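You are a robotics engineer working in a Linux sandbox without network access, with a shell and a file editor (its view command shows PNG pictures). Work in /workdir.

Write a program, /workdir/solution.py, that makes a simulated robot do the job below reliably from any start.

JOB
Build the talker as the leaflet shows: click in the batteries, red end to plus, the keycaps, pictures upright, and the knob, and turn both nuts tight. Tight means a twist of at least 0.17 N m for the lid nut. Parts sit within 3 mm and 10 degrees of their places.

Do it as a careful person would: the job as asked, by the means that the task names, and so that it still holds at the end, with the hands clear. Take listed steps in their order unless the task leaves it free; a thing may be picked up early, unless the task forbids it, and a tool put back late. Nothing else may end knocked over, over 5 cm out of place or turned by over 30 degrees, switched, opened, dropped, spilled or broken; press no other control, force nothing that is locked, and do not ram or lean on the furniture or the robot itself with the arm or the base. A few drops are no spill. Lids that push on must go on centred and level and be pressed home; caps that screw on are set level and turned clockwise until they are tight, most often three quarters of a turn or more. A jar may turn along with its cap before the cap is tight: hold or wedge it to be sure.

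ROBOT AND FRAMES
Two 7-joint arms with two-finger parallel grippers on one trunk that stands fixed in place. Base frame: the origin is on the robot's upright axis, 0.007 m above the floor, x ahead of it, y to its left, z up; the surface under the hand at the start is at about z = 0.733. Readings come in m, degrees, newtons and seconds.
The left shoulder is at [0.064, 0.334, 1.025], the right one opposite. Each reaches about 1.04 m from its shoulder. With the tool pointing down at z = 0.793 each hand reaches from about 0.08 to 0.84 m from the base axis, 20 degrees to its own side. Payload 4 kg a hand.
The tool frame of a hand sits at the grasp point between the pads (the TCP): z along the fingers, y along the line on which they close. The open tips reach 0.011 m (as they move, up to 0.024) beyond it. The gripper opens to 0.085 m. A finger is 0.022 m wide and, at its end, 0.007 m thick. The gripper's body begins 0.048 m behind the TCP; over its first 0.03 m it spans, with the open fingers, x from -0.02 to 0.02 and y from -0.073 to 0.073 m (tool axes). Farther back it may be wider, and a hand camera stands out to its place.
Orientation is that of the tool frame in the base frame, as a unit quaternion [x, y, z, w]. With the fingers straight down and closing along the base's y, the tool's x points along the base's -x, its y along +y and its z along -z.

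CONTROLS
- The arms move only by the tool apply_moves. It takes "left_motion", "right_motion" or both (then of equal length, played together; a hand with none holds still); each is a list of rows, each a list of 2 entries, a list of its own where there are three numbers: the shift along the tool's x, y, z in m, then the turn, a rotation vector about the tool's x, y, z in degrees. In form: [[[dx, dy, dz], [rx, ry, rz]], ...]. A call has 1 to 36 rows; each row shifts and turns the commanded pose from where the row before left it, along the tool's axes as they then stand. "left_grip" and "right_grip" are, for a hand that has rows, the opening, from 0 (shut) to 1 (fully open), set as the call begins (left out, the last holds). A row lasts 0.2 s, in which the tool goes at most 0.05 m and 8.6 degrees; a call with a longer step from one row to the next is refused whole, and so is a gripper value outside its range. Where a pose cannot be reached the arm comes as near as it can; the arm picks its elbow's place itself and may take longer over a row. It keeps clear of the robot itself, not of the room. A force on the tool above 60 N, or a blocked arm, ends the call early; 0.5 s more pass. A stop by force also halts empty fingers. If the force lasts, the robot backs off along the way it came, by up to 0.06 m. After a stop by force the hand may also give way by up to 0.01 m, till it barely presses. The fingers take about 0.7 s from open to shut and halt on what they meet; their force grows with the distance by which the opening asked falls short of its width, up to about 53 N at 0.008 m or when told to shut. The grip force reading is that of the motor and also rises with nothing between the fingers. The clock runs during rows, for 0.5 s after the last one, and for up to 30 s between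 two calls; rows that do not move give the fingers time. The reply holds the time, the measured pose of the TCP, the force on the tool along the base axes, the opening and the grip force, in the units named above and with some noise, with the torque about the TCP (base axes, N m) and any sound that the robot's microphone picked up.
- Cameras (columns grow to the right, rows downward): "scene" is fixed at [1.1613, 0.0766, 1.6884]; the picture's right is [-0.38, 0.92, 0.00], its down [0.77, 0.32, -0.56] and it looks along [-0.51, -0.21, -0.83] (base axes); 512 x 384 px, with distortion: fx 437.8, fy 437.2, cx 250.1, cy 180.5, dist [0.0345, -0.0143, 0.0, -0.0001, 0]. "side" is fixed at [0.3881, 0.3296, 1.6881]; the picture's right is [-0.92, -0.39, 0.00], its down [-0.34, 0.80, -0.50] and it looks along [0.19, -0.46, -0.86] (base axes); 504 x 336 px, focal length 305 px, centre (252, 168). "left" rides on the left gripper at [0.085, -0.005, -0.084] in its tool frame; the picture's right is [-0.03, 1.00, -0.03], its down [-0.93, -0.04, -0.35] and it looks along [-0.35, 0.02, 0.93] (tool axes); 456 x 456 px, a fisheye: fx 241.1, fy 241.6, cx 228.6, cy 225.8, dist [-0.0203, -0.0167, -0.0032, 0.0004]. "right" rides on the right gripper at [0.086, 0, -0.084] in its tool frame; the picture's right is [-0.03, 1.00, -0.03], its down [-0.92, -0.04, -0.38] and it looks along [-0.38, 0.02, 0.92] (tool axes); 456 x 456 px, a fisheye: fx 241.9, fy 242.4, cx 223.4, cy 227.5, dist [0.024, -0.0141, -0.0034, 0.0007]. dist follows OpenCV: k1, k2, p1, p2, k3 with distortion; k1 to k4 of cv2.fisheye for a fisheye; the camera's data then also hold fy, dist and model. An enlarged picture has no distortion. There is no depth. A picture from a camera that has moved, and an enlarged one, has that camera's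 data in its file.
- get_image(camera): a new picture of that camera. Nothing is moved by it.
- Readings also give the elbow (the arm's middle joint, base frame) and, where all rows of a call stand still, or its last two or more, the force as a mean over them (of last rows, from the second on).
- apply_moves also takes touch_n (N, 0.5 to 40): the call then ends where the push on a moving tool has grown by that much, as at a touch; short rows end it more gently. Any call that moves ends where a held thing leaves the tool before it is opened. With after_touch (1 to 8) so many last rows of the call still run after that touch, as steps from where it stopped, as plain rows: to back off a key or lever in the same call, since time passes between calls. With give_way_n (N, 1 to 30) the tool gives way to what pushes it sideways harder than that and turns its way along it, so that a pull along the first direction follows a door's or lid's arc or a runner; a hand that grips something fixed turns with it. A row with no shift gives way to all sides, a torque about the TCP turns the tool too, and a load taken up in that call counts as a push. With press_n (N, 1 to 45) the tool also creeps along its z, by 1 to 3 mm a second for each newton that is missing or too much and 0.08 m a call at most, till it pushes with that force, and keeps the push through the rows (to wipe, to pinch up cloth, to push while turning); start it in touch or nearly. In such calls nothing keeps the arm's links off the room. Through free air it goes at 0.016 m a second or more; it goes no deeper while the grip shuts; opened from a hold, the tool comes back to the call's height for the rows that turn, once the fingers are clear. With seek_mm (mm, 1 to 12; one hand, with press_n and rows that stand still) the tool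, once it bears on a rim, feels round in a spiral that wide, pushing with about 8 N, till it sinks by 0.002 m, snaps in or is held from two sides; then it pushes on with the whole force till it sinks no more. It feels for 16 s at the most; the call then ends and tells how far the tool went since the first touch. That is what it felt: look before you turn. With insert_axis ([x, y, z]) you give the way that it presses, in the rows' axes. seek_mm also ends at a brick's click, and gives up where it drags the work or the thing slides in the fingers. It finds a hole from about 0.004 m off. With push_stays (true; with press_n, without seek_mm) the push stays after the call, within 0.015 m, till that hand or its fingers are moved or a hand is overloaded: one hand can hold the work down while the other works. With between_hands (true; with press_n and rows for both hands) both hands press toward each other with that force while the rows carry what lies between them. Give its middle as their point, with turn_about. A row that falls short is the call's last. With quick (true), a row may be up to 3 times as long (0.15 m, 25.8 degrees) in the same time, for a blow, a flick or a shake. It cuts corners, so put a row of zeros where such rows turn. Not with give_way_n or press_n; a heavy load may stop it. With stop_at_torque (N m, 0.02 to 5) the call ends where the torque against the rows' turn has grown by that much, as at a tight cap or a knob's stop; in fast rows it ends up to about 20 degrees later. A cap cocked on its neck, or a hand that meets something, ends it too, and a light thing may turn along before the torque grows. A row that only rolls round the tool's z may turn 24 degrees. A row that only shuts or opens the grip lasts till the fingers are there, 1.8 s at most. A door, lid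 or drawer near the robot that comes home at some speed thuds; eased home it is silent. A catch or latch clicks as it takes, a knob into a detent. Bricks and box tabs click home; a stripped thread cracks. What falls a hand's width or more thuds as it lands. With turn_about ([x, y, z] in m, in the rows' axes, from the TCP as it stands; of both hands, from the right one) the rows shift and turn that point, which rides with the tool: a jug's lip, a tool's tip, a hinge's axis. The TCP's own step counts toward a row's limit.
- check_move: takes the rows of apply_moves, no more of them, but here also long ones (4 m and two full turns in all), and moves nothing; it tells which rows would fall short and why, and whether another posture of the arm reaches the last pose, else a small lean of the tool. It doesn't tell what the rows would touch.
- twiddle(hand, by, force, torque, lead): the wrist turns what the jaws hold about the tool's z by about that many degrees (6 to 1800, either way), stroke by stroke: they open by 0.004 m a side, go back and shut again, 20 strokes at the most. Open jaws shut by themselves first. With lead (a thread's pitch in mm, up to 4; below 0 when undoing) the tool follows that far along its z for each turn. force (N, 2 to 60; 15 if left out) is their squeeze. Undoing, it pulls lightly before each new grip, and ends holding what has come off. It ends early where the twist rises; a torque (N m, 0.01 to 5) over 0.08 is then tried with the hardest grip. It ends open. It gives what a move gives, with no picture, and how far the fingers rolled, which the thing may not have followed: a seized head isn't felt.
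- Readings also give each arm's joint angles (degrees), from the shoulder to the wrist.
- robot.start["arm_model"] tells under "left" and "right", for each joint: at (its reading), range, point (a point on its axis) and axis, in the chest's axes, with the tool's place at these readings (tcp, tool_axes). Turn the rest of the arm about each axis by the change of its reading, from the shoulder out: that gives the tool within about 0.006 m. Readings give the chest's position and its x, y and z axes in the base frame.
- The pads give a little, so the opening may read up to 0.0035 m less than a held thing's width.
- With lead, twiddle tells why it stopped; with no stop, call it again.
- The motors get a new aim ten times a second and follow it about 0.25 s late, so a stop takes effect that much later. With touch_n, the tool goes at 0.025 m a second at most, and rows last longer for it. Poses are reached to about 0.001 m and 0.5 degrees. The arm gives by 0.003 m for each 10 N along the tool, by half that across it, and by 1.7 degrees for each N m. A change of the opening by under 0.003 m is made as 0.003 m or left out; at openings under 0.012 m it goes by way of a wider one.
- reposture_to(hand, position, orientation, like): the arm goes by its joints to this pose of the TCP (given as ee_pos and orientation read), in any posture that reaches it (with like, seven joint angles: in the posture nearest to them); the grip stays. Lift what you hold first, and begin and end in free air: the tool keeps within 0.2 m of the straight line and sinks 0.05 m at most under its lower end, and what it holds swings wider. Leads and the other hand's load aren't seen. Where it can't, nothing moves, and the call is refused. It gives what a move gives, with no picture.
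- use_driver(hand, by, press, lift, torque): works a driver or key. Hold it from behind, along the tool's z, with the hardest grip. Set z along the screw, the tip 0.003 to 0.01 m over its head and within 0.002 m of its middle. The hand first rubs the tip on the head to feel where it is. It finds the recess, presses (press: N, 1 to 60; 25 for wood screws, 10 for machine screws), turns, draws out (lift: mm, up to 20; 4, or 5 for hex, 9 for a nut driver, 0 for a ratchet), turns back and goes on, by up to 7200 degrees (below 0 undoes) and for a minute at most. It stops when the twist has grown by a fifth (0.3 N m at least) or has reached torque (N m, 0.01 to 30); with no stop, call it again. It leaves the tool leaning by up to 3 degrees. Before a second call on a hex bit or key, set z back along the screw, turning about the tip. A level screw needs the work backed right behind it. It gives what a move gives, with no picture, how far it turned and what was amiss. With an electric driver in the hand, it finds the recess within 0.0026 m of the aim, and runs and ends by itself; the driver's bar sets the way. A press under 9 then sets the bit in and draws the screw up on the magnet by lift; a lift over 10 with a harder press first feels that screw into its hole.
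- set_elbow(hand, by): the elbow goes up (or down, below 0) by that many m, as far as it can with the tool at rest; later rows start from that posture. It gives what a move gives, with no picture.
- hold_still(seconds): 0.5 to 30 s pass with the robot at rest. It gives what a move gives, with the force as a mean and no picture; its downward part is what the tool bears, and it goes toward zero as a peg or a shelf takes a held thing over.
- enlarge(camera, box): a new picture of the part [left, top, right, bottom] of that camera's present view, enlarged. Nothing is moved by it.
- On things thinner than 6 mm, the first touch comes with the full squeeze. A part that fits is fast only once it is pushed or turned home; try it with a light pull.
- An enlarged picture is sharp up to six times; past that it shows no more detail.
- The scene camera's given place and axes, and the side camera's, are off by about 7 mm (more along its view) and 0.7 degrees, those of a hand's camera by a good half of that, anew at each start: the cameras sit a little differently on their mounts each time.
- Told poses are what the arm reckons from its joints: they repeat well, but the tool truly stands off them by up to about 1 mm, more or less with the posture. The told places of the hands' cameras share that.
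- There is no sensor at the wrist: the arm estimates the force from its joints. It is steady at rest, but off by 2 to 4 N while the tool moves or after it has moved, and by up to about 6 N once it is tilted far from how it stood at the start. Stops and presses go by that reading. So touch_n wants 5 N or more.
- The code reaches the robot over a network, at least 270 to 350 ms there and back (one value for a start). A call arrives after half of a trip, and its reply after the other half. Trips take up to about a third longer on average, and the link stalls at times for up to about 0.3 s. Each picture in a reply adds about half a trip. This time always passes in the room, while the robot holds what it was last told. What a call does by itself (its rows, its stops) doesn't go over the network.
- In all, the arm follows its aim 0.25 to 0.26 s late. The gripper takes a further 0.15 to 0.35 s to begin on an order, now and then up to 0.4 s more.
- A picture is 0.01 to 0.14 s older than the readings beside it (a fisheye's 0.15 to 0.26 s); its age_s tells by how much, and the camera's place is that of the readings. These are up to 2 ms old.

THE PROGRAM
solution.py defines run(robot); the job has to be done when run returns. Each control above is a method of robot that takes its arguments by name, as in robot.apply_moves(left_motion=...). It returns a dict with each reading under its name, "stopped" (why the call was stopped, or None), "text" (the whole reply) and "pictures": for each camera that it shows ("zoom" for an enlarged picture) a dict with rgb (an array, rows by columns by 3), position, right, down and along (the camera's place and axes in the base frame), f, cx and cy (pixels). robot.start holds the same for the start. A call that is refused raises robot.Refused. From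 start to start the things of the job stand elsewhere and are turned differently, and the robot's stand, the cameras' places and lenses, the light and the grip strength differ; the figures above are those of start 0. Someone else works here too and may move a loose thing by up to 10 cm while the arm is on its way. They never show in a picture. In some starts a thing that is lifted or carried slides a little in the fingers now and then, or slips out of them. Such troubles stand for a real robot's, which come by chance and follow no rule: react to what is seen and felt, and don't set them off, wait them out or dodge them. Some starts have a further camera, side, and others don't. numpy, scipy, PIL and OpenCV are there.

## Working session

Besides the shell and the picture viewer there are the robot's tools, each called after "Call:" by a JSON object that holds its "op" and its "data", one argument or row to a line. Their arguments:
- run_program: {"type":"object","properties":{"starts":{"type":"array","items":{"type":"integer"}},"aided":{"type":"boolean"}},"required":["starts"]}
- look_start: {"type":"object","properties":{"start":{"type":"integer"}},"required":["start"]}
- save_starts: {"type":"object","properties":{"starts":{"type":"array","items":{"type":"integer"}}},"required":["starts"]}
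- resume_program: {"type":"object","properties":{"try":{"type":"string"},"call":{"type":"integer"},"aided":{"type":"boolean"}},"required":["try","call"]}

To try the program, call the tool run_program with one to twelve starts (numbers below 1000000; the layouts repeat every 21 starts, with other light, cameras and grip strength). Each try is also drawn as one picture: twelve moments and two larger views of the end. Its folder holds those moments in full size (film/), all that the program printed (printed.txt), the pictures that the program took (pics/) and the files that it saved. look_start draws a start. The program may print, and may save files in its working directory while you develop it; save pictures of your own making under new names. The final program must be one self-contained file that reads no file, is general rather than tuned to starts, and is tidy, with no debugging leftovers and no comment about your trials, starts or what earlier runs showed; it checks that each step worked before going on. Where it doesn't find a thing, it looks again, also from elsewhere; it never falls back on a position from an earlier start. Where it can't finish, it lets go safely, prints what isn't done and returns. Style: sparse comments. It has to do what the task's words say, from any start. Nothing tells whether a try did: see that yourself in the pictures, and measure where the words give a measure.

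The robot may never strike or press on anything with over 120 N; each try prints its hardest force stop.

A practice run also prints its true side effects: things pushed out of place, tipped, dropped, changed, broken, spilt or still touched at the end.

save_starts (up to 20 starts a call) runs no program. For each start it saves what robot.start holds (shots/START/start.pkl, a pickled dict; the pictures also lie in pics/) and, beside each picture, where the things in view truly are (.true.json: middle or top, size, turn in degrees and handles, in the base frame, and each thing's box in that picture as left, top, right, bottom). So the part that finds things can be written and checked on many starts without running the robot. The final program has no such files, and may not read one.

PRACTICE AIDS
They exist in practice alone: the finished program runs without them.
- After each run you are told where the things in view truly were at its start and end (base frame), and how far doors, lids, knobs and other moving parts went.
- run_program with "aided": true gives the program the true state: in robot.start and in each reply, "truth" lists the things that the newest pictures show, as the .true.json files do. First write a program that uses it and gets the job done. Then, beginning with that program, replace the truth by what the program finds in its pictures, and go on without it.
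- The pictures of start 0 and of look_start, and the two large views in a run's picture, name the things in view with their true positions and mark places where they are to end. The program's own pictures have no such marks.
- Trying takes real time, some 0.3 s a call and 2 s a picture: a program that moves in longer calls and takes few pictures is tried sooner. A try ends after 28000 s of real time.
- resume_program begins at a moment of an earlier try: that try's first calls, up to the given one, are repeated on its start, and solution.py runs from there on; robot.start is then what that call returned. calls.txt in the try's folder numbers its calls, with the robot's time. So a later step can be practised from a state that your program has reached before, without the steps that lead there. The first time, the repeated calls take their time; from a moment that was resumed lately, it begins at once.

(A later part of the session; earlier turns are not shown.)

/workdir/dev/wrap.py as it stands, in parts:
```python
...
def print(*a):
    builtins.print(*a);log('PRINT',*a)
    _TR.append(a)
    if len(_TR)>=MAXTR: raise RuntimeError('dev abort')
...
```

Call:
{"op": "run_program", "data": {
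  "starts": [149,151,152,153,154,155,156,157]
}}

```text
start 149: the program ran to its end; ended at 1483 s after 581 calls; force stops 0; side effects: none; picture: runs/103_start149/film.png
truly, at the start (base frame, m): 
truly, at the end (base frame, m): 
Trying again: the no keycap is not where it was expected
The talker is built.

start 151: the program ran to its end; ended at 1503 s after 590 calls; force stops 0; side effects: none; picture: runs/103_start151/film.png
truly, at the start (base frame, m): talker case middle [0.722, -0.085, 0.767], turned -84.0 degrees; speaker middle [0.57, 0.204, 0.756], turned 50.0 degrees; switch board middle [0.877, -0.355, 0.755], turned 61.0 degrees; talker lid middle [0.765, 0.241, 0.765], turned -106.0 degrees; battery middle [0.562, -0.031, 0.753], turned -90.0 degrees; battery middle [0.856, -0.213, 0.753], turned 120.0 degrees; more keycap middle [0.707, -0.26, 0.754], turned -177.0 degrees; drink keycap middle [0.773, -0.233, 0.754], turned 155.0 degrees; eat keycap middle [0.801, 0.433, 0.754], turned 25.0 degrees; yes keycap middle [0.703, -0.346, 0.754], turned -38.0 degrees; no keycap middle [0.588, -0.37, 0.754], turned -16.0 degrees; help keycap middle [0.742, -0.439, 0.754], turned 107.0 degrees; lid nut middle [0.596, 0.111, 0.752], turned -8.0 degrees; lid nut middle [0.727, -0.54, 0.752], turned -105.0 degrees; volume knob middle [0.554, 0.292, 0.754], turned -71.0 degrees; battery rest middle [0.605, -0.273, 0.75], turned -80.0 degrees
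truly, at the end (base frame, m): talker case middle [0.661, -0.026, 0.767], turned -74.0 degrees; speaker middle [0.694, 0.066, 0.762], turned 21.0 degrees; switch board middle [0.632, -0.034, 0.767], turned -74.0 degrees; talker lid middle [0.661, -0.026, 0.778], turned -73.0 degrees; battery middle [0.709, 0.016, 0.763], turned -74.0 degrees; battery middle [0.724, -0.037, 0.763], turned -73.0 degrees; more keycap middle [0.641, 0.024, 0.778], turned -74.0 degrees; drink keycap middle [0.656, -0.027, 0.778], turned -73.0 degrees; eat keycap middle [0.671, -0.079, 0.778], turned -73.0 degrees; yes keycap middle [0.593, 0.01, 0.778], turned -73.0 degrees; no keycap middle [0.608, -0.042, 0.778], turned -73.0 degrees; help keycap middle [0.623, -0.093, 0.778], turned -74.0 degrees; lid nut middle [0.622, 0.061, 0.785], turned -53.0 degrees; lid nut middle [0.676, -0.12, 0.785], turned -157.0 degrees; volume knob middle [0.739, -0.086, 0.788], turned -163.0 degrees; battery rest middle [0.605, -0.273, 0.75], turned -80.0 degrees
Trying again: the fingers missed the battery
The talker is built.

start 152: the program ran to its end; ended at 1354 s after 492 calls; force stops 0; side effects: none; picture: runs/103_start152/film.png
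truly, at the start (base frame, m): talker case middle [0.706, 0.018, 0.758], turned -80.0 degrees; speaker middle [0.601, -0.303, 0.747], turned 125.0 degrees; switch board middle [0.811, -0.37, 0.746], turned -47.0 degrees; talker lid middle [0.768, 0.263, 0.755], turned 19.0 degrees; battery middle [0.491, -0.064, 0.743], turned -100.0 degrees; battery middle [0.784, -0.166, 0.743], turned 35.0 degrees; more keycap middle [0.514, -0.353, 0.744], turned 147.0 degrees; drink keycap middle [0.583, 0.378, 0.744], turned 155.0 degrees; eat keycap middle [0.517, -0.43, 0.744], turned 8.0 degrees; yes keycap middle [0.544, -0.022, 0.744], turned -109.0 degrees; no keycap middle [0.631, 0.525, 0.744], turned 58.0 degrees; help keycap middle [0.554, 0.188, 0.744], turned -29.0 degrees; lid nut middle [0.637, -0.2, 0.742], turned 97.0 degrees; lid nut middle [0.571, 0.079, 0.742], turned -82.0 degrees; volume knob middle [0.5, -0.269, 0.745], turned -75.0 degrees; battery rest middle [0.558, -0.169, 0.74], turned -105.0 degrees
truly, at the end (base frame, m): talker case middle [0.682, -0.02, 0.758], turned -89.0 degrees; speaker middle [0.739, 0.06, 0.753], turned 154.0 degrees; switch board middle [0.652, -0.021, 0.758], turned -89.0 degrees; talker lid middle [0.682, -0.021, 0.769], turned -89.0 degrees; battery middle [0.74, 0.007, 0.753], turned -89.0 degrees; battery middle [0.74, -0.049, 0.753], turned -89.0 degrees; more keycap middle [0.676, 0.033, 0.769], turned -90.0 degrees; drink keycap middle [0.677, -0.021, 0.768], turned -90.0 degrees; eat keycap middle [0.678, -0.075, 0.768], turned -90.0 degrees; yes keycap middle [0.626, 0.032, 0.768], turned -89.0 degrees; no keycap middle [0.627, -0.022, 0.768], turned -90.0 degrees; help keycap middle [0.628, -0.076, 0.768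], turned -90.0 degrees; lid nut middle [0.671, -0.115, 0.775], turned 8.0 degrees; lid nut middle [0.669, 0.073, 0.775], turned -161.0 degrees; volume knob middle [0.741, -0.1, 0.779], turned -60.0 degrees; battery rest middle [0.558, -0.169, 0.74], turned -105.0 degrees
The talker is built.

start 153: the program ran to its end; ended at 1443 s after 548 calls; force stops 0; side effects: none; picture: runs/103_start153/film.png
truly, at the start (base frame, m): talker case middle [0.679, -0.132, 0.76], turned -93.0 degrees; speaker middle [0.848, -0.114, 0.749], turned -20.0 degrees; switch board middle [0.635, -0.443, 0.748], turned -90.0 degrees; talker lid middle [0.814, 0.109, 0.757], turned 155.0 degrees; battery middle [0.451, -0.374, 0.745], turned 172.0 degrees; battery middle [0.537, -0.025, 0.745], turned 10.0 degrees; more keycap middle [0.783, -0.305, 0.746], turned -2.0 degrees; drink keycap middle [0.503, -0.574, 0.746], turned 138.0 degrees; eat keycap middle [0.582, 0.068, 0.746], turned -148.0 degrees; yes keycap middle [0.712, 0.343, 0.746], turned -50.0 degrees; no keycap middle [0.639, -0.576, 0.746], turned 142.0 degrees; help keycap middle [0.597, 0.242, 0.746], turned 76.0 degrees; lid nut middle [0.777, -0.422, 0.744], turned 25.0 degrees; lid nut middle [0.455, -0.297, 0.744], turned -155.0 degrees; volume knob middle [0.515, -0.385, 0.747], turned 175.0 degrees; battery rest middle [0.529, -0.261, 0.742], turned -60.0 degrees
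truly, at the end (base frame, m): talker case middle [0.675, -0.135, 0.76], turned -95.0 degrees; speaker middle [0.74, -0.061, 0.755], turned 26.0 degrees; switch board middle [0.646, -0.133, 0.76], turned -94.0 degrees; talker lid middle [0.676, -0.135, 0.77], turned -95.0 degrees; battery middle [0.731, -0.169, 0.755], turned -95.0 degrees; battery middle [0.736, -0.113, 0.755], turned -96.0 degrees; more keycap middle [0.675, -0.081, 0.77], turned -94.0 degrees; drink keycap middle [0.671, -0.135, 0.77], turned -94.0 degrees; eat keycap middle [0.667, -0.189, 0.77], turned -95.0 degrees; yes keycap middle [0.625, -0.077, 0.77], turned -94.0 degrees; no keycap middle [0.621, -0.131, 0.77], turned -95.0 degrees; help keycap middle [0.617, -0.185, 0.77], turned -95.0 degrees; lid nut middle [0.671, -0.041, 0.777], turned 124.0 degrees; lid nut middle [0.656, -0.228, 0.777], turned 130.0 degrees; volume knob middle [0.727, -0.22, 0.78], turned 175.0 degrees; battery rest middle [0.529, -0.261, 0.742], turned -60.0 degrees
Trying again: the drink keycap slipped out of the fingers
The talker is built.

start 154: the program ran to its end; ended at 2149 s after 797 calls; force stops 0; side effects: none; picture: runs/103_start154/film.png
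truly, at the start (base frame, m): 
truly, at the end (base frame, m): 
Trying again: the speaker slipped out of the fingers
Trying again: the speaker slipped out of the fingers
Trying again: the speaker slipped out of the fingers
Trying again: the lid slipped out of the fingers
The talker is built.

start 155: the program ran to its end; ended at 1415 s after 539 calls; force stops 0; side effects: none; picture: runs/103_start155/film.png
truly, at the start (base frame, m): talker case middle [0.731, -0.014, 0.754], turned -101.0 degrees; speaker middle [0.53, 0.362, 0.743], turned -46.0 degrees; switch board middle [0.928, -0.314, 0.742], turned 20.0 degrees; talker lid middle [0.741, 0.238, 0.752], turned -21.0 degrees; battery middle [0.666, -0.299, 0.74], turned -96.0 degrees; battery middle [0.537, -0.004, 0.74], turned -63.0 degrees; more keycap middle [0.593, 0.11, 0.741], turned 85.0 degrees; drink keycap middle [0.585, 0.433, 0.741], turned -168.0 degrees; eat keycap middle [0.735, -0.349, 0.741], turned -33.0 degrees; yes keycap middle [0.592, -0.473, 0.741], turned 3.0 degrees; no keycap middle [0.683, -0.172, 0.741], turned 98.0 degrees; help keycap middle [0.725, -0.257, 0.741], turned 133.0 degrees; lid nut middle [0.531, 0.204, 0.739], turned -23.0 degrees; lid nut middle [0.6, -0.34, 0.739], turned -9.0 degrees; volume knob middle [0.582, -0.409, 0.741], turned -69.0 degrees
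truly, at the end (base frame, m): talker case middle [0.712, -0.031, 0.754], turned -128.0 degrees; speaker middle [0.806, -0.003, 0.749], turned 157.0 degrees; switch board middle [0.689, -0.012, 0.754], turned -127.0 degrees; talker lid middle [0.713, -0.031, 0.765], turned -128.0 degrees; battery middle [0.775, -0.045, 0.75], turned -128.0 degrees; battery middle [0.741, -0.089, 0.75], turned -128.0 degrees; more keycap middle [0.741, 0.015, 0.765], turned -127.0 degrees; drink keycap middle [0.708, -0.028, 0.765], turned -127.0 degrees; eat keycap middle [0.676, -0.07, 0.765], turned -127.0 degrees; yes keycap middle [0.701, 0.046, 0.765], turned -127.0 degrees; no keycap middle [0.669, 0.003, 0.765], turned -127.0 degrees; help keycap middle [0.636, -0.04, 0.765], turned -126.0 degrees; lid nut middle [0.76, 0.051, 0.771], turned -131.0 degrees; lid nut middle [0.646, -0.098, 0.771], turned 39.0 degrees; volume knob middle [0.71, -0.129, 0.775], turned -37.0 degrees; battery rest middle [0.577, -0.239, 0.736], turned -40.0 degrees
The talker is built.

start 156: the program ran to its end; ended at 1563 s after 656 calls; force stops 0; side effects: none; picture: runs/103_start156/film.png
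truly, at the start (base frame, m): talker case middle [0.698, 0.161, 0.768], turned -94.0 degrees; speaker middle [0.526, 0.577, 0.757], turned 114.0 degrees; switch board middle [0.881, -0.101, 0.756], turned -80.0 degrees; talker lid middle [0.644, 0.411, 0.766], turned -179.0 degrees; battery middle [0.566, 0.036, 0.754], turned -33.0 degrees; battery middle [0.711, -0.114, 0.754], turned 176.0 degrees; more keycap middle [0.592, -0.141, 0.755], turned -2.0 degrees; drink keycap middle [0.478, 0.506, 0.755], turned -78.0 degrees; eat keycap middle [0.676, 0.006, 0.755], turned -67.0 degrees; yes keycap middle [0.706, -0.295, 0.755], turned 97.0 degrees; no keycap middle [0.597, 0.604, 0.755], turned -133.0 degrees; help keycap middle [0.524, 0.205, 0.755], turned 108.0 degrees; lid nut middle [0.633, -0.235, 0.753], turned 141.0 degrees; lid nut middle [0.51, 0.32, 0.753], turned 139.0 degrees; volume knob middle [0.774, -0.065, 0.755], turned -158.0 degrees; battery rest middle [0.613, -0.043, 0.751], turned -77.0 degrees
truly, at the end (base frame, m): talker case middle [0.696, 0.16, 0.768], turned -94.0 degrees; speaker middle [0.759, 0.235, 0.763], turned 20.0 degrees; switch board middle [0.666, 0.162, 0.768], turned -94.0 degrees; talker lid middle [0.696, 0.16, 0.779], turned -94.0 degrees; battery middle [0.756, 0.183, 0.764], turned -93.0 degrees; battery middle [0.752, 0.127, 0.764], turned -94.0 degrees; more keycap middle [0.695, 0.214, 0.779], turned -94.0 degrees; drink keycap middle [0.691, 0.16, 0.779], turned -94.0 degrees; eat keycap middle [0.688, 0.107, 0.779], turned -94.0 degrees; yes keycap middle [0.645, 0.218, 0.779], turned -94.0 degrees; no keycap middle [0.641, 0.164, 0.779], turned -94.0 degrees; help keycap middle [0.638, 0.11, 0.779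], turned -94.0 degrees; lid nut middle [0.691, 0.255, 0.786], turned 126.0 degrees; lid nut middle [0.678, 0.067, 0.786], turned 63.0 degrees; volume knob middle [0.75, 0.077, 0.789], turned -154.0 degrees; battery rest middle [0.613, -0.043, 0.751], turned -77.0 degrees
Trying again: the eat keycap is not where it was expected
The talker is built.

start 157: the program ran to its end; ended at 1396 s after 520 calls; force stops 0; side effects: none; picture: runs/103_start157/film.png
truly, at the start (base frame, m): talker case middle [0.724, 0.096, 0.769], turned -77.0 degrees; speaker middle [0.764, -0.145, 0.758], turned -119.0 degrees; switch board middle [0.771, -0.319, 0.757], turned -95.0 degrees; talker lid middle [0.765, 0.442, 0.767], turned 8.0 degrees; battery middle [0.55, 0.123, 0.755], turned -117.0 degrees; battery middle [0.658, -0.185, 0.755], turned 162.0 degrees; more keycap middle [0.471, 0.527, 0.756], turned 44.0 degrees; drink keycap middle [0.867, -0.077, 0.756], turned -52.0 degrees; eat keycap middle [0.583, -0.204, 0.756], turned 66.0 degrees; yes keycap middle [0.6, -0.336, 0.756], turned 14.0 degrees; no keycap middle [0.53, 0.339, 0.756], turned 49.0 degrees; help keycap middle [0.596, 0.26, 0.756], turned -111.0 degrees; lid nut middle [0.54, -0.155, 0.754], turned 117.0 degrees; lid nut middle [0.509, -0.048, 0.754], turned -122.0 degrees; volume knob middle [0.573, 0.001, 0.756], turned -110.0 degrees; battery rest middle [0.598, -0.078, 0.751], turned -87.0 degrees
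truly, at the end (base frame, m): talker case middle [0.685, 0.126, 0.769], turned -77.0 degrees; speaker middle [0.724, 0.216, 0.764], turned -134.0 degrees; switch board middle [0.656, 0.119, 0.769], turned -77.0 degrees; talker lid middle [0.686, 0.126, 0.78], turned -77.0 degrees; battery middle [0.736, 0.165, 0.765], turned -76.0 degrees; battery middle [0.748, 0.111, 0.765], turned -76.0 degrees; more keycap middle [0.668, 0.178, 0.78], turned -76.0 degrees; drink keycap middle [0.68, 0.125, 0.78], turned -77.0 degrees; eat keycap middle [0.693, 0.073, 0.78], turned -76.0 degrees; yes keycap middle [0.619, 0.166, 0.78], turned -76.0 degrees; no keycap middle [0.632, 0.114, 0.78], turned -77.0 degrees; help keycap middle [0.644, 0.061, 0.78], turned -76.0 degrees; lid nut middle [0.652, 0.215, 0.786], turned 74.0 degrees; lid nut middle [0.695, 0.032, 0.786], turned -148.0 degrees; volume knob middle [0.76, 0.061, 0.79], turned -107.0 degrees; battery rest middle [0.598, -0.078, 0.751], turned -87.0 degrees
The talker is built.
```

```bash
cd /workdir; cmp solution.py runs/103_start157/solution.py && echo same; ls runs | tail -3; ls runs/103_start149/film | tail -4; python3 - <<'E'
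import cv2,numpy as np
T=[]
for s in (149,154):
    a=cv2.imread(f'/workdir/runs/103_start{s}/film.png');print(a.shape)
    T.append(a[int(a.shape[0]*0.52):])
cv2.imwrite('/tmp/m.png',np.vstack(T))
E
```

```text
same
103_start155
103_start156
103_start157
08_914s.png
09_1192s.png
10_1324s.png
11_1483s.png
(1000, 1280, 3)
(1000, 1280, 3)
```

View /tmp/m.png

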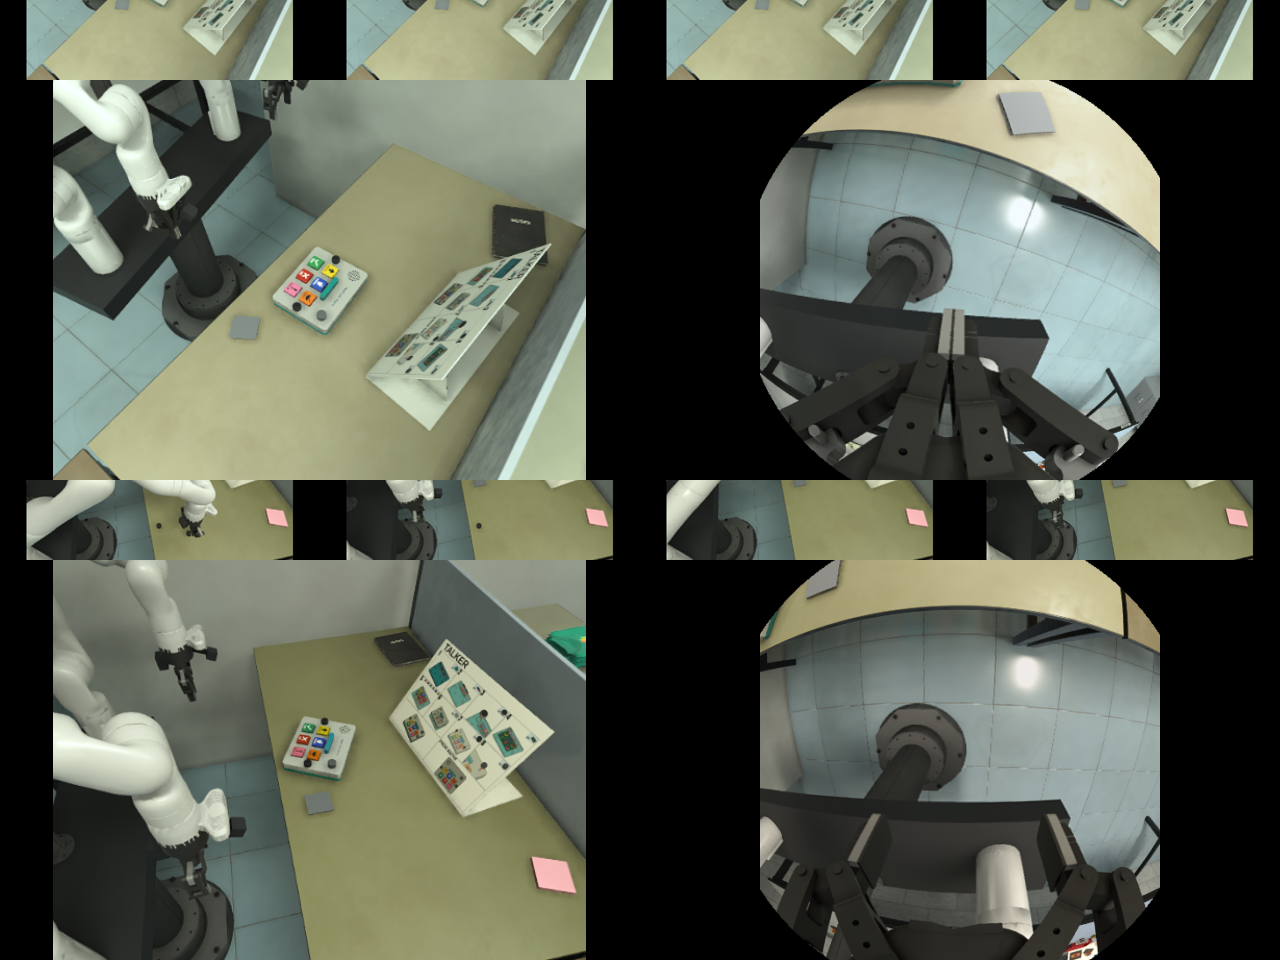

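```bash
cd /workdir; cmp solution.py runs/103_start157/solution.py && echo same; ls runs | tail -2
```

```text
same
103_start156
103_start157
```

Call:
{"op": "run_program", "data": {
  "starts": [158,159,160,161,162]
}}

```text
start 158: the program ran to its end; ended at 1455 s after 566 calls; force stops 0; side effects: none; picture: runs/104_start158/film.png
truly, at the start (base frame, m): 
truly, at the end (base frame, m): 
Trying again: the yes keycap slipped out of the fingers
Trying again: the lid slipped out of the fingers
The talker is built.

start 159: the program ran to its end; ended at 1310 s after 480 calls; force stops 0; side effects: none; picture: runs/104_start159/film.png
truly, at the start (base frame, m): talker case middle [0.691, -0.031, 0.76], turned -100.0 degrees; speaker middle [0.657, -0.293, 0.749], turned -24.0 degrees; switch board middle [0.924, -0.343, 0.748], turned 161.0 degrees; talker lid middle [0.716, 0.286, 0.758], turned -88.0 degrees; battery middle [0.783, -0.195, 0.746], turned 56.0 degrees; battery middle [0.592, -0.402, 0.746], turned 97.0 degrees; more keycap middle [0.511, 0.317, 0.747], turned 84.0 degrees; drink keycap middle [0.522, -0.178, 0.747], turned 12.0 degrees; eat keycap middle [0.561, 0.024, 0.747], turned -94.0 degrees; yes keycap middle [0.563, -0.33, 0.747], turned 152.0 degrees; no keycap middle [0.562, 0.159, 0.747], turned 80.0 degrees; help keycap middle [0.535, -0.053, 0.747], turned -153.0 degrees; lid nut middle [0.722, -0.24, 0.745], turned -115.0 degrees; lid nut middle [0.758, -0.476, 0.745], turned -84.0 degrees; volume knob middle [0.693, 0.432, 0.747], turned 115.0 degrees; battery rest middle [0.617, -0.201, 0.743], turned -71.0 degrees
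truly, at the end (base frame, m): talker case middle [0.7, -0.042, 0.76], turned -103.0 degrees; speaker middle [0.774, 0.022, 0.755], turned 13.0 degrees; switch board middle [0.671, -0.035, 0.76], turned -104.0 degrees; talker lid middle [0.7, -0.042, 0.771], turned -103.0 degrees; battery middle [0.749, -0.083, 0.756], turned -103.0 degrees; battery middle [0.762, -0.029, 0.756], turned -103.0 degrees; more keycap middle [0.708, 0.012, 0.771], turned -103.0 degrees; drink keycap middle [0.695, -0.04, 0.771], turned -104.0 degrees; eat keycap middle [0.682, -0.093, 0.771], turned -104.0 degrees; yes keycap middle [0.659, 0.024, 0.771], turned -104.0 degrees; no keycap middle [0.646, -0.029, 0.771], turned -104.0 degrees; help keycap middle [0.634, -0.081, 0.771], turned -104.0 degrees; lid nut middle [0.666, -0.13, 0.778], turned -22.0 degrees; lid nut middle [0.709, 0.053, 0.778], turned -103.0 degrees; volume knob middle [0.738, -0.133, 0.781], turned 46.0 degrees; battery rest middle [0.617, -0.201, 0.743], turned -71.0 degrees
The talker is built.

start 160: the program ran to its end; ended at 1218 s after 467 calls; force stops 0; side effects: none; picture: runs/104_start160/film.png
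truly, at the start (base frame, m): talker case middle [0.683, -0.251, 0.763], turned -113.0 degrees; speaker middle [0.479, -0.264, 0.752], turned -109.0 degrees; switch board middle [0.637, -0.498, 0.751], turned -92.0 degrees; talker lid middle [0.764, 0.049, 0.76], turned 166.0 degrees; battery middle [0.8, -0.387, 0.748], turned 60.0 degrees; battery middle [0.542, -0.227, 0.748], turned -6.0 degrees; more keycap middle [0.521, -0.515, 0.749], turned -75.0 degrees; drink keycap middle [0.566, -0.021, 0.749], turned -159.0 degrees; eat keycap middle [0.608, 0.235, 0.749], turned -46.0 degrees; yes keycap middle [0.535, -0.587, 0.749], turned -106.0 degrees; no keycap middle [0.519, -0.124, 0.749], turned 38.0 degrees; help keycap middle [0.637, -0.064, 0.749], turned -116.0 degrees; lid nut middle [0.675, -0.687, 0.747], turned 53.0 degrees; lid nut middle [0.404, -0.504, 0.747], turned -139.0 degrees; volume knob middle [0.461, -0.482, 0.75], turned -150.0 degrees; battery rest middle [0.491, -0.346, 0.745], turned 92.0 degrees
truly, at the end (base frame, m): talker case middle [0.684, -0.251, 0.763], turned -113.0 degrees; speaker middle [0.768, -0.201, 0.758], turned -74.0 degrees; switch board middle [0.656, -0.24, 0.763], turned -113.0 degrees; talker lid middle [0.684, -0.251, 0.774], turned -113.0 degrees; battery middle [0.726, -0.301, 0.758], turned -113.0 degrees; battery middle [0.748, -0.249, 0.758], turned -114.0 degrees; more keycap middle [0.7, -0.2, 0.773], turned -112.0 degrees; drink keycap middle [0.679, -0.249, 0.773], turned -113.0 degrees; eat keycap middle [0.659, -0.299, 0.773], turned -112.0 degrees; yes keycap middle [0.654, -0.18, 0.773], turned -112.0 degrees; no keycap middle [0.633, -0.23, 0.773], turned -112.0 degrees; help keycap middle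 [0.612, -0.28, 0.773], turned -112.0 degrees; lid nut middle [0.636, -0.333, 0.78], turned -6.0 degrees; lid nut middle [0.71, -0.16, 0.78], turned -32.0 degrees; volume knob middle [0.706, -0.348, 0.784], turned -113.0 degrees; battery rest middle [0.491, -0.346, 0.745], turned 92.0 degrees
The talker is built.

start 161: the program ran to its end; ended at 1456 s after 536 calls; force stops 0; side effects: none; picture: runs/104_start161/film.png
truly, at the start (base frame, m): talker case middle [0.702, -0.175, 0.756], turned -98.0 degrees; speaker middle [0.562, -0.565, 0.745], turned 107.0 degrees; switch board middle [0.837, -0.492, 0.745], turned -174.0 degrees; talker lid middle [0.719, 0.149, 0.754], turned 170.0 degrees; battery middle [0.459, -0.565, 0.742], turned 145.0 degrees; battery middle [0.529, -0.098, 0.742], turned 23.0 degrees; more keycap middle [0.71, -0.001, 0.743], turned 89.0 degrees; drink keycap middle [0.524, -0.437, 0.743], turned 65.0 degrees; eat keycap middle [0.71, 0.357, 0.743], turned 9.0 degrees; yes keycap middle [0.511, -0.209, 0.743], turned -12.0 degrees; no keycap middle [0.584, -0.028, 0.743], turned 124.0 degrees; help keycap middle [0.711, -0.369, 0.743], turned -13.0 degrees; lid nut middle [0.81, -0.293, 0.741], turned -153.0 degrees; lid nut middle [0.467, -0.507, 0.741], turned 77.0 degrees; volume knob middle [0.6, -0.449, 0.744], turned -39.0 degrees; battery rest middle [0.508, -0.319, 0.739], turned -109.0 degrees
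truly, at the end (base frame, m): talker case middle [0.703, -0.177, 0.756], turned -99.0 degrees; speaker middle [0.773, -0.108, 0.751], turned 175.0 degrees; switch board middle [0.673, -0.173, 0.756], turned -99.0 degrees; talker lid middle [0.703, -0.177, 0.767], turned -99.0 degrees; battery middle [0.755, -0.215, 0.752], turned -99.0 degrees; battery middle [0.764, -0.16, 0.752], turned -99.0 degrees; more keycap middle [0.706, -0.123, 0.767], turned -99.0 degrees; drink keycap middle [0.698, -0.176, 0.767], turned -98.0 degrees; eat keycap middle [0.69, -0.23, 0.767], turned -99.0 degrees; yes keycap middle [0.657, -0.115, 0.767], turned -98.0 degrees; no keycap middle [0.648, -0.169, 0.767], turned -98.0 degrees; help keycap middle [0.64, -0.222, 0.767], turned -99.0 degrees; lid nut middle [0.706, -0.082, 0.774], turned -54.0 degrees; lid nut middle [0.676, -0.268, 0.774], turned -50.0 degrees; volume knob middle [0.747, -0.265, 0.777], turned -37.0 degrees; battery rest middle [0.508, -0.319, 0.739], turned -109.0 degrees
The talker is built.

start 162: the program ran to its end; ended at 1444 s after 550 calls; force stops 0; side effects: none; picture: runs/104_start162/film.png
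truly, at the start (base frame, m): talker case middle [0.626, 0.175, 0.761], turned 171.0 degrees; speaker middle [0.529, 0.349, 0.75], turned 91.0 degrees; switch board middle [0.772, -0.06, 0.749], turned -58.0 degrees; talker lid middle [0.684, 0.446, 0.759], turned -81.0 degrees; battery middle [0.667, -0.319, 0.747], turned -32.0 degrees; battery middle [0.808, 0.134, 0.747], turned -36.0 degrees; more keycap middle [0.446, 0.472, 0.748], turned 168.0 degrees; drink keycap middle [0.752, -0.23, 0.748], turned 12.0 degrees; eat keycap middle [0.823, -0.345, 0.748], turned -154.0 degrees; yes keycap middle [0.58, -0.214, 0.748], turned 116.0 degrees; no keycap middle [0.513, 0.672, 0.748], turned 121.0 degrees; help keycap middle [0.644, -0.139, 0.748], turned 4.0 degrees; lid nut middle [0.573, -0.153, 0.746], turned 133.0 degrees; lid nut middle [0.828, -0.183, 0.746], turned -101.0 degrees; volume knob middle [0.552, 0.423, 0.748], turned -90.0 degrees; battery rest middle [0.577, 0.01, 0.744], turned -60.0 degrees
truly, at the end (base frame, m): talker case middle [0.627, 0.174, 0.761], turned 172.0 degrees; speaker middle [0.697, 0.105, 0.756], turned 77.0 degrees; switch board middle [0.632, 0.204, 0.761], turned 172.0 degrees; talker lid middle [0.628, 0.174, 0.772], turned 171.0 degrees; battery middle [0.646, 0.113, 0.757], turned 172.0 degrees; battery middle [0.59, 0.121, 0.757], turned 172.0 degrees; more keycap middle [0.682, 0.171, 0.772], turned 172.0 degrees; drink keycap middle [0.629, 0.179, 0.772], turned 172.0 degrees; eat keycap middle [0.575, 0.187, 0.772], turned 171.0 degrees; yes keycap middle [0.689, 0.221, 0.772], turned 172.0 degrees; no keycap middle [0.636, 0.229, 0.772], turned 172.0 degrees; help keycap middle [0.582, 0.236, 0.772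], turned 172.0 degrees; lid nut middle [0.722, 0.172, 0.779], turned -171.0 degrees; lid nut middle [0.536, 0.199, 0.779], turned -36.0 degrees; volume knob middle [0.54, 0.128, 0.782], turned -98.0 degrees; battery rest middle [0.577, 0.01, 0.744], turned -60.0 degrees
Trying again: the help keycap slipped out of the fingers
The talker is built.
```

```bash
cd /workdir; cmp solution.py runs/104_start162/solution.py && echo same; grep -n "open(\|pickle\|truth\|dev only\|INJECT" solution.py; python3 - <<'E'
import cv2,glob,numpy as np
a=cv2.imread('/workdir/runs/104_start158/film.png')[600:,:640]
T=[a]
for r in ('104_start158','103_start149','103_start154'):
    F=sorted(glob.glob(f'/workdir/runs/{r}/pics/*zoom*.png'),key=lambda s:int(s.split('/')[-1].split('_')[0]))
    T.append(cv2.resize(cv2.imread(F[-1]),(400,400)))
cv2.imwrite('/tmp/m.png',np.hstack(T))
E
```

```text
same
```

View /tmp/m.png

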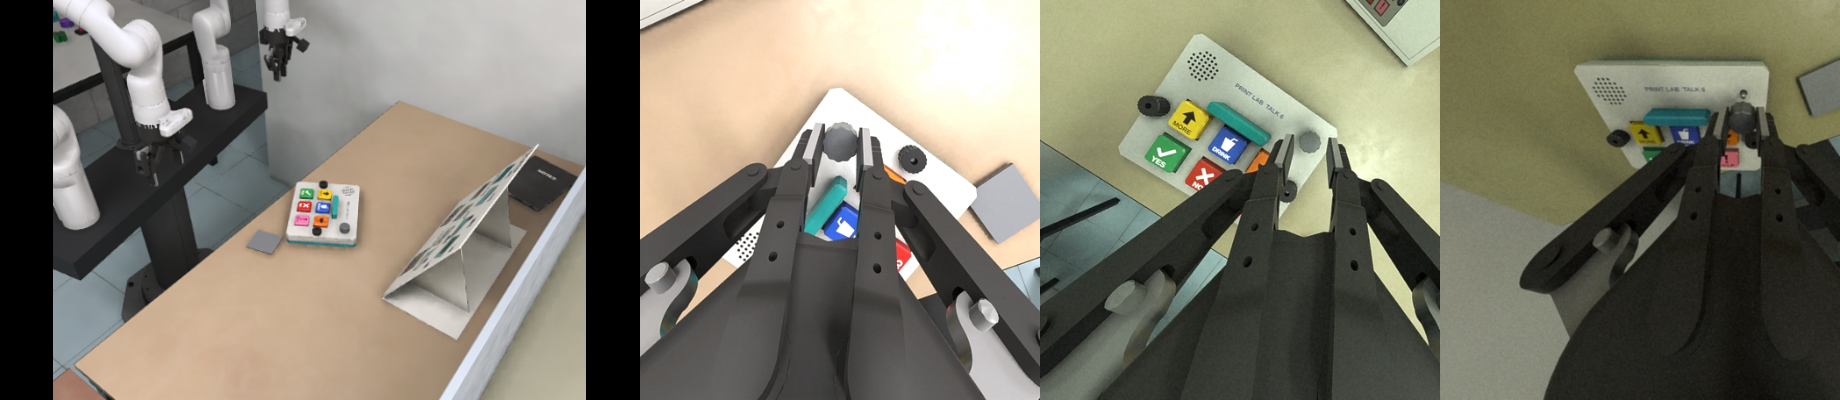

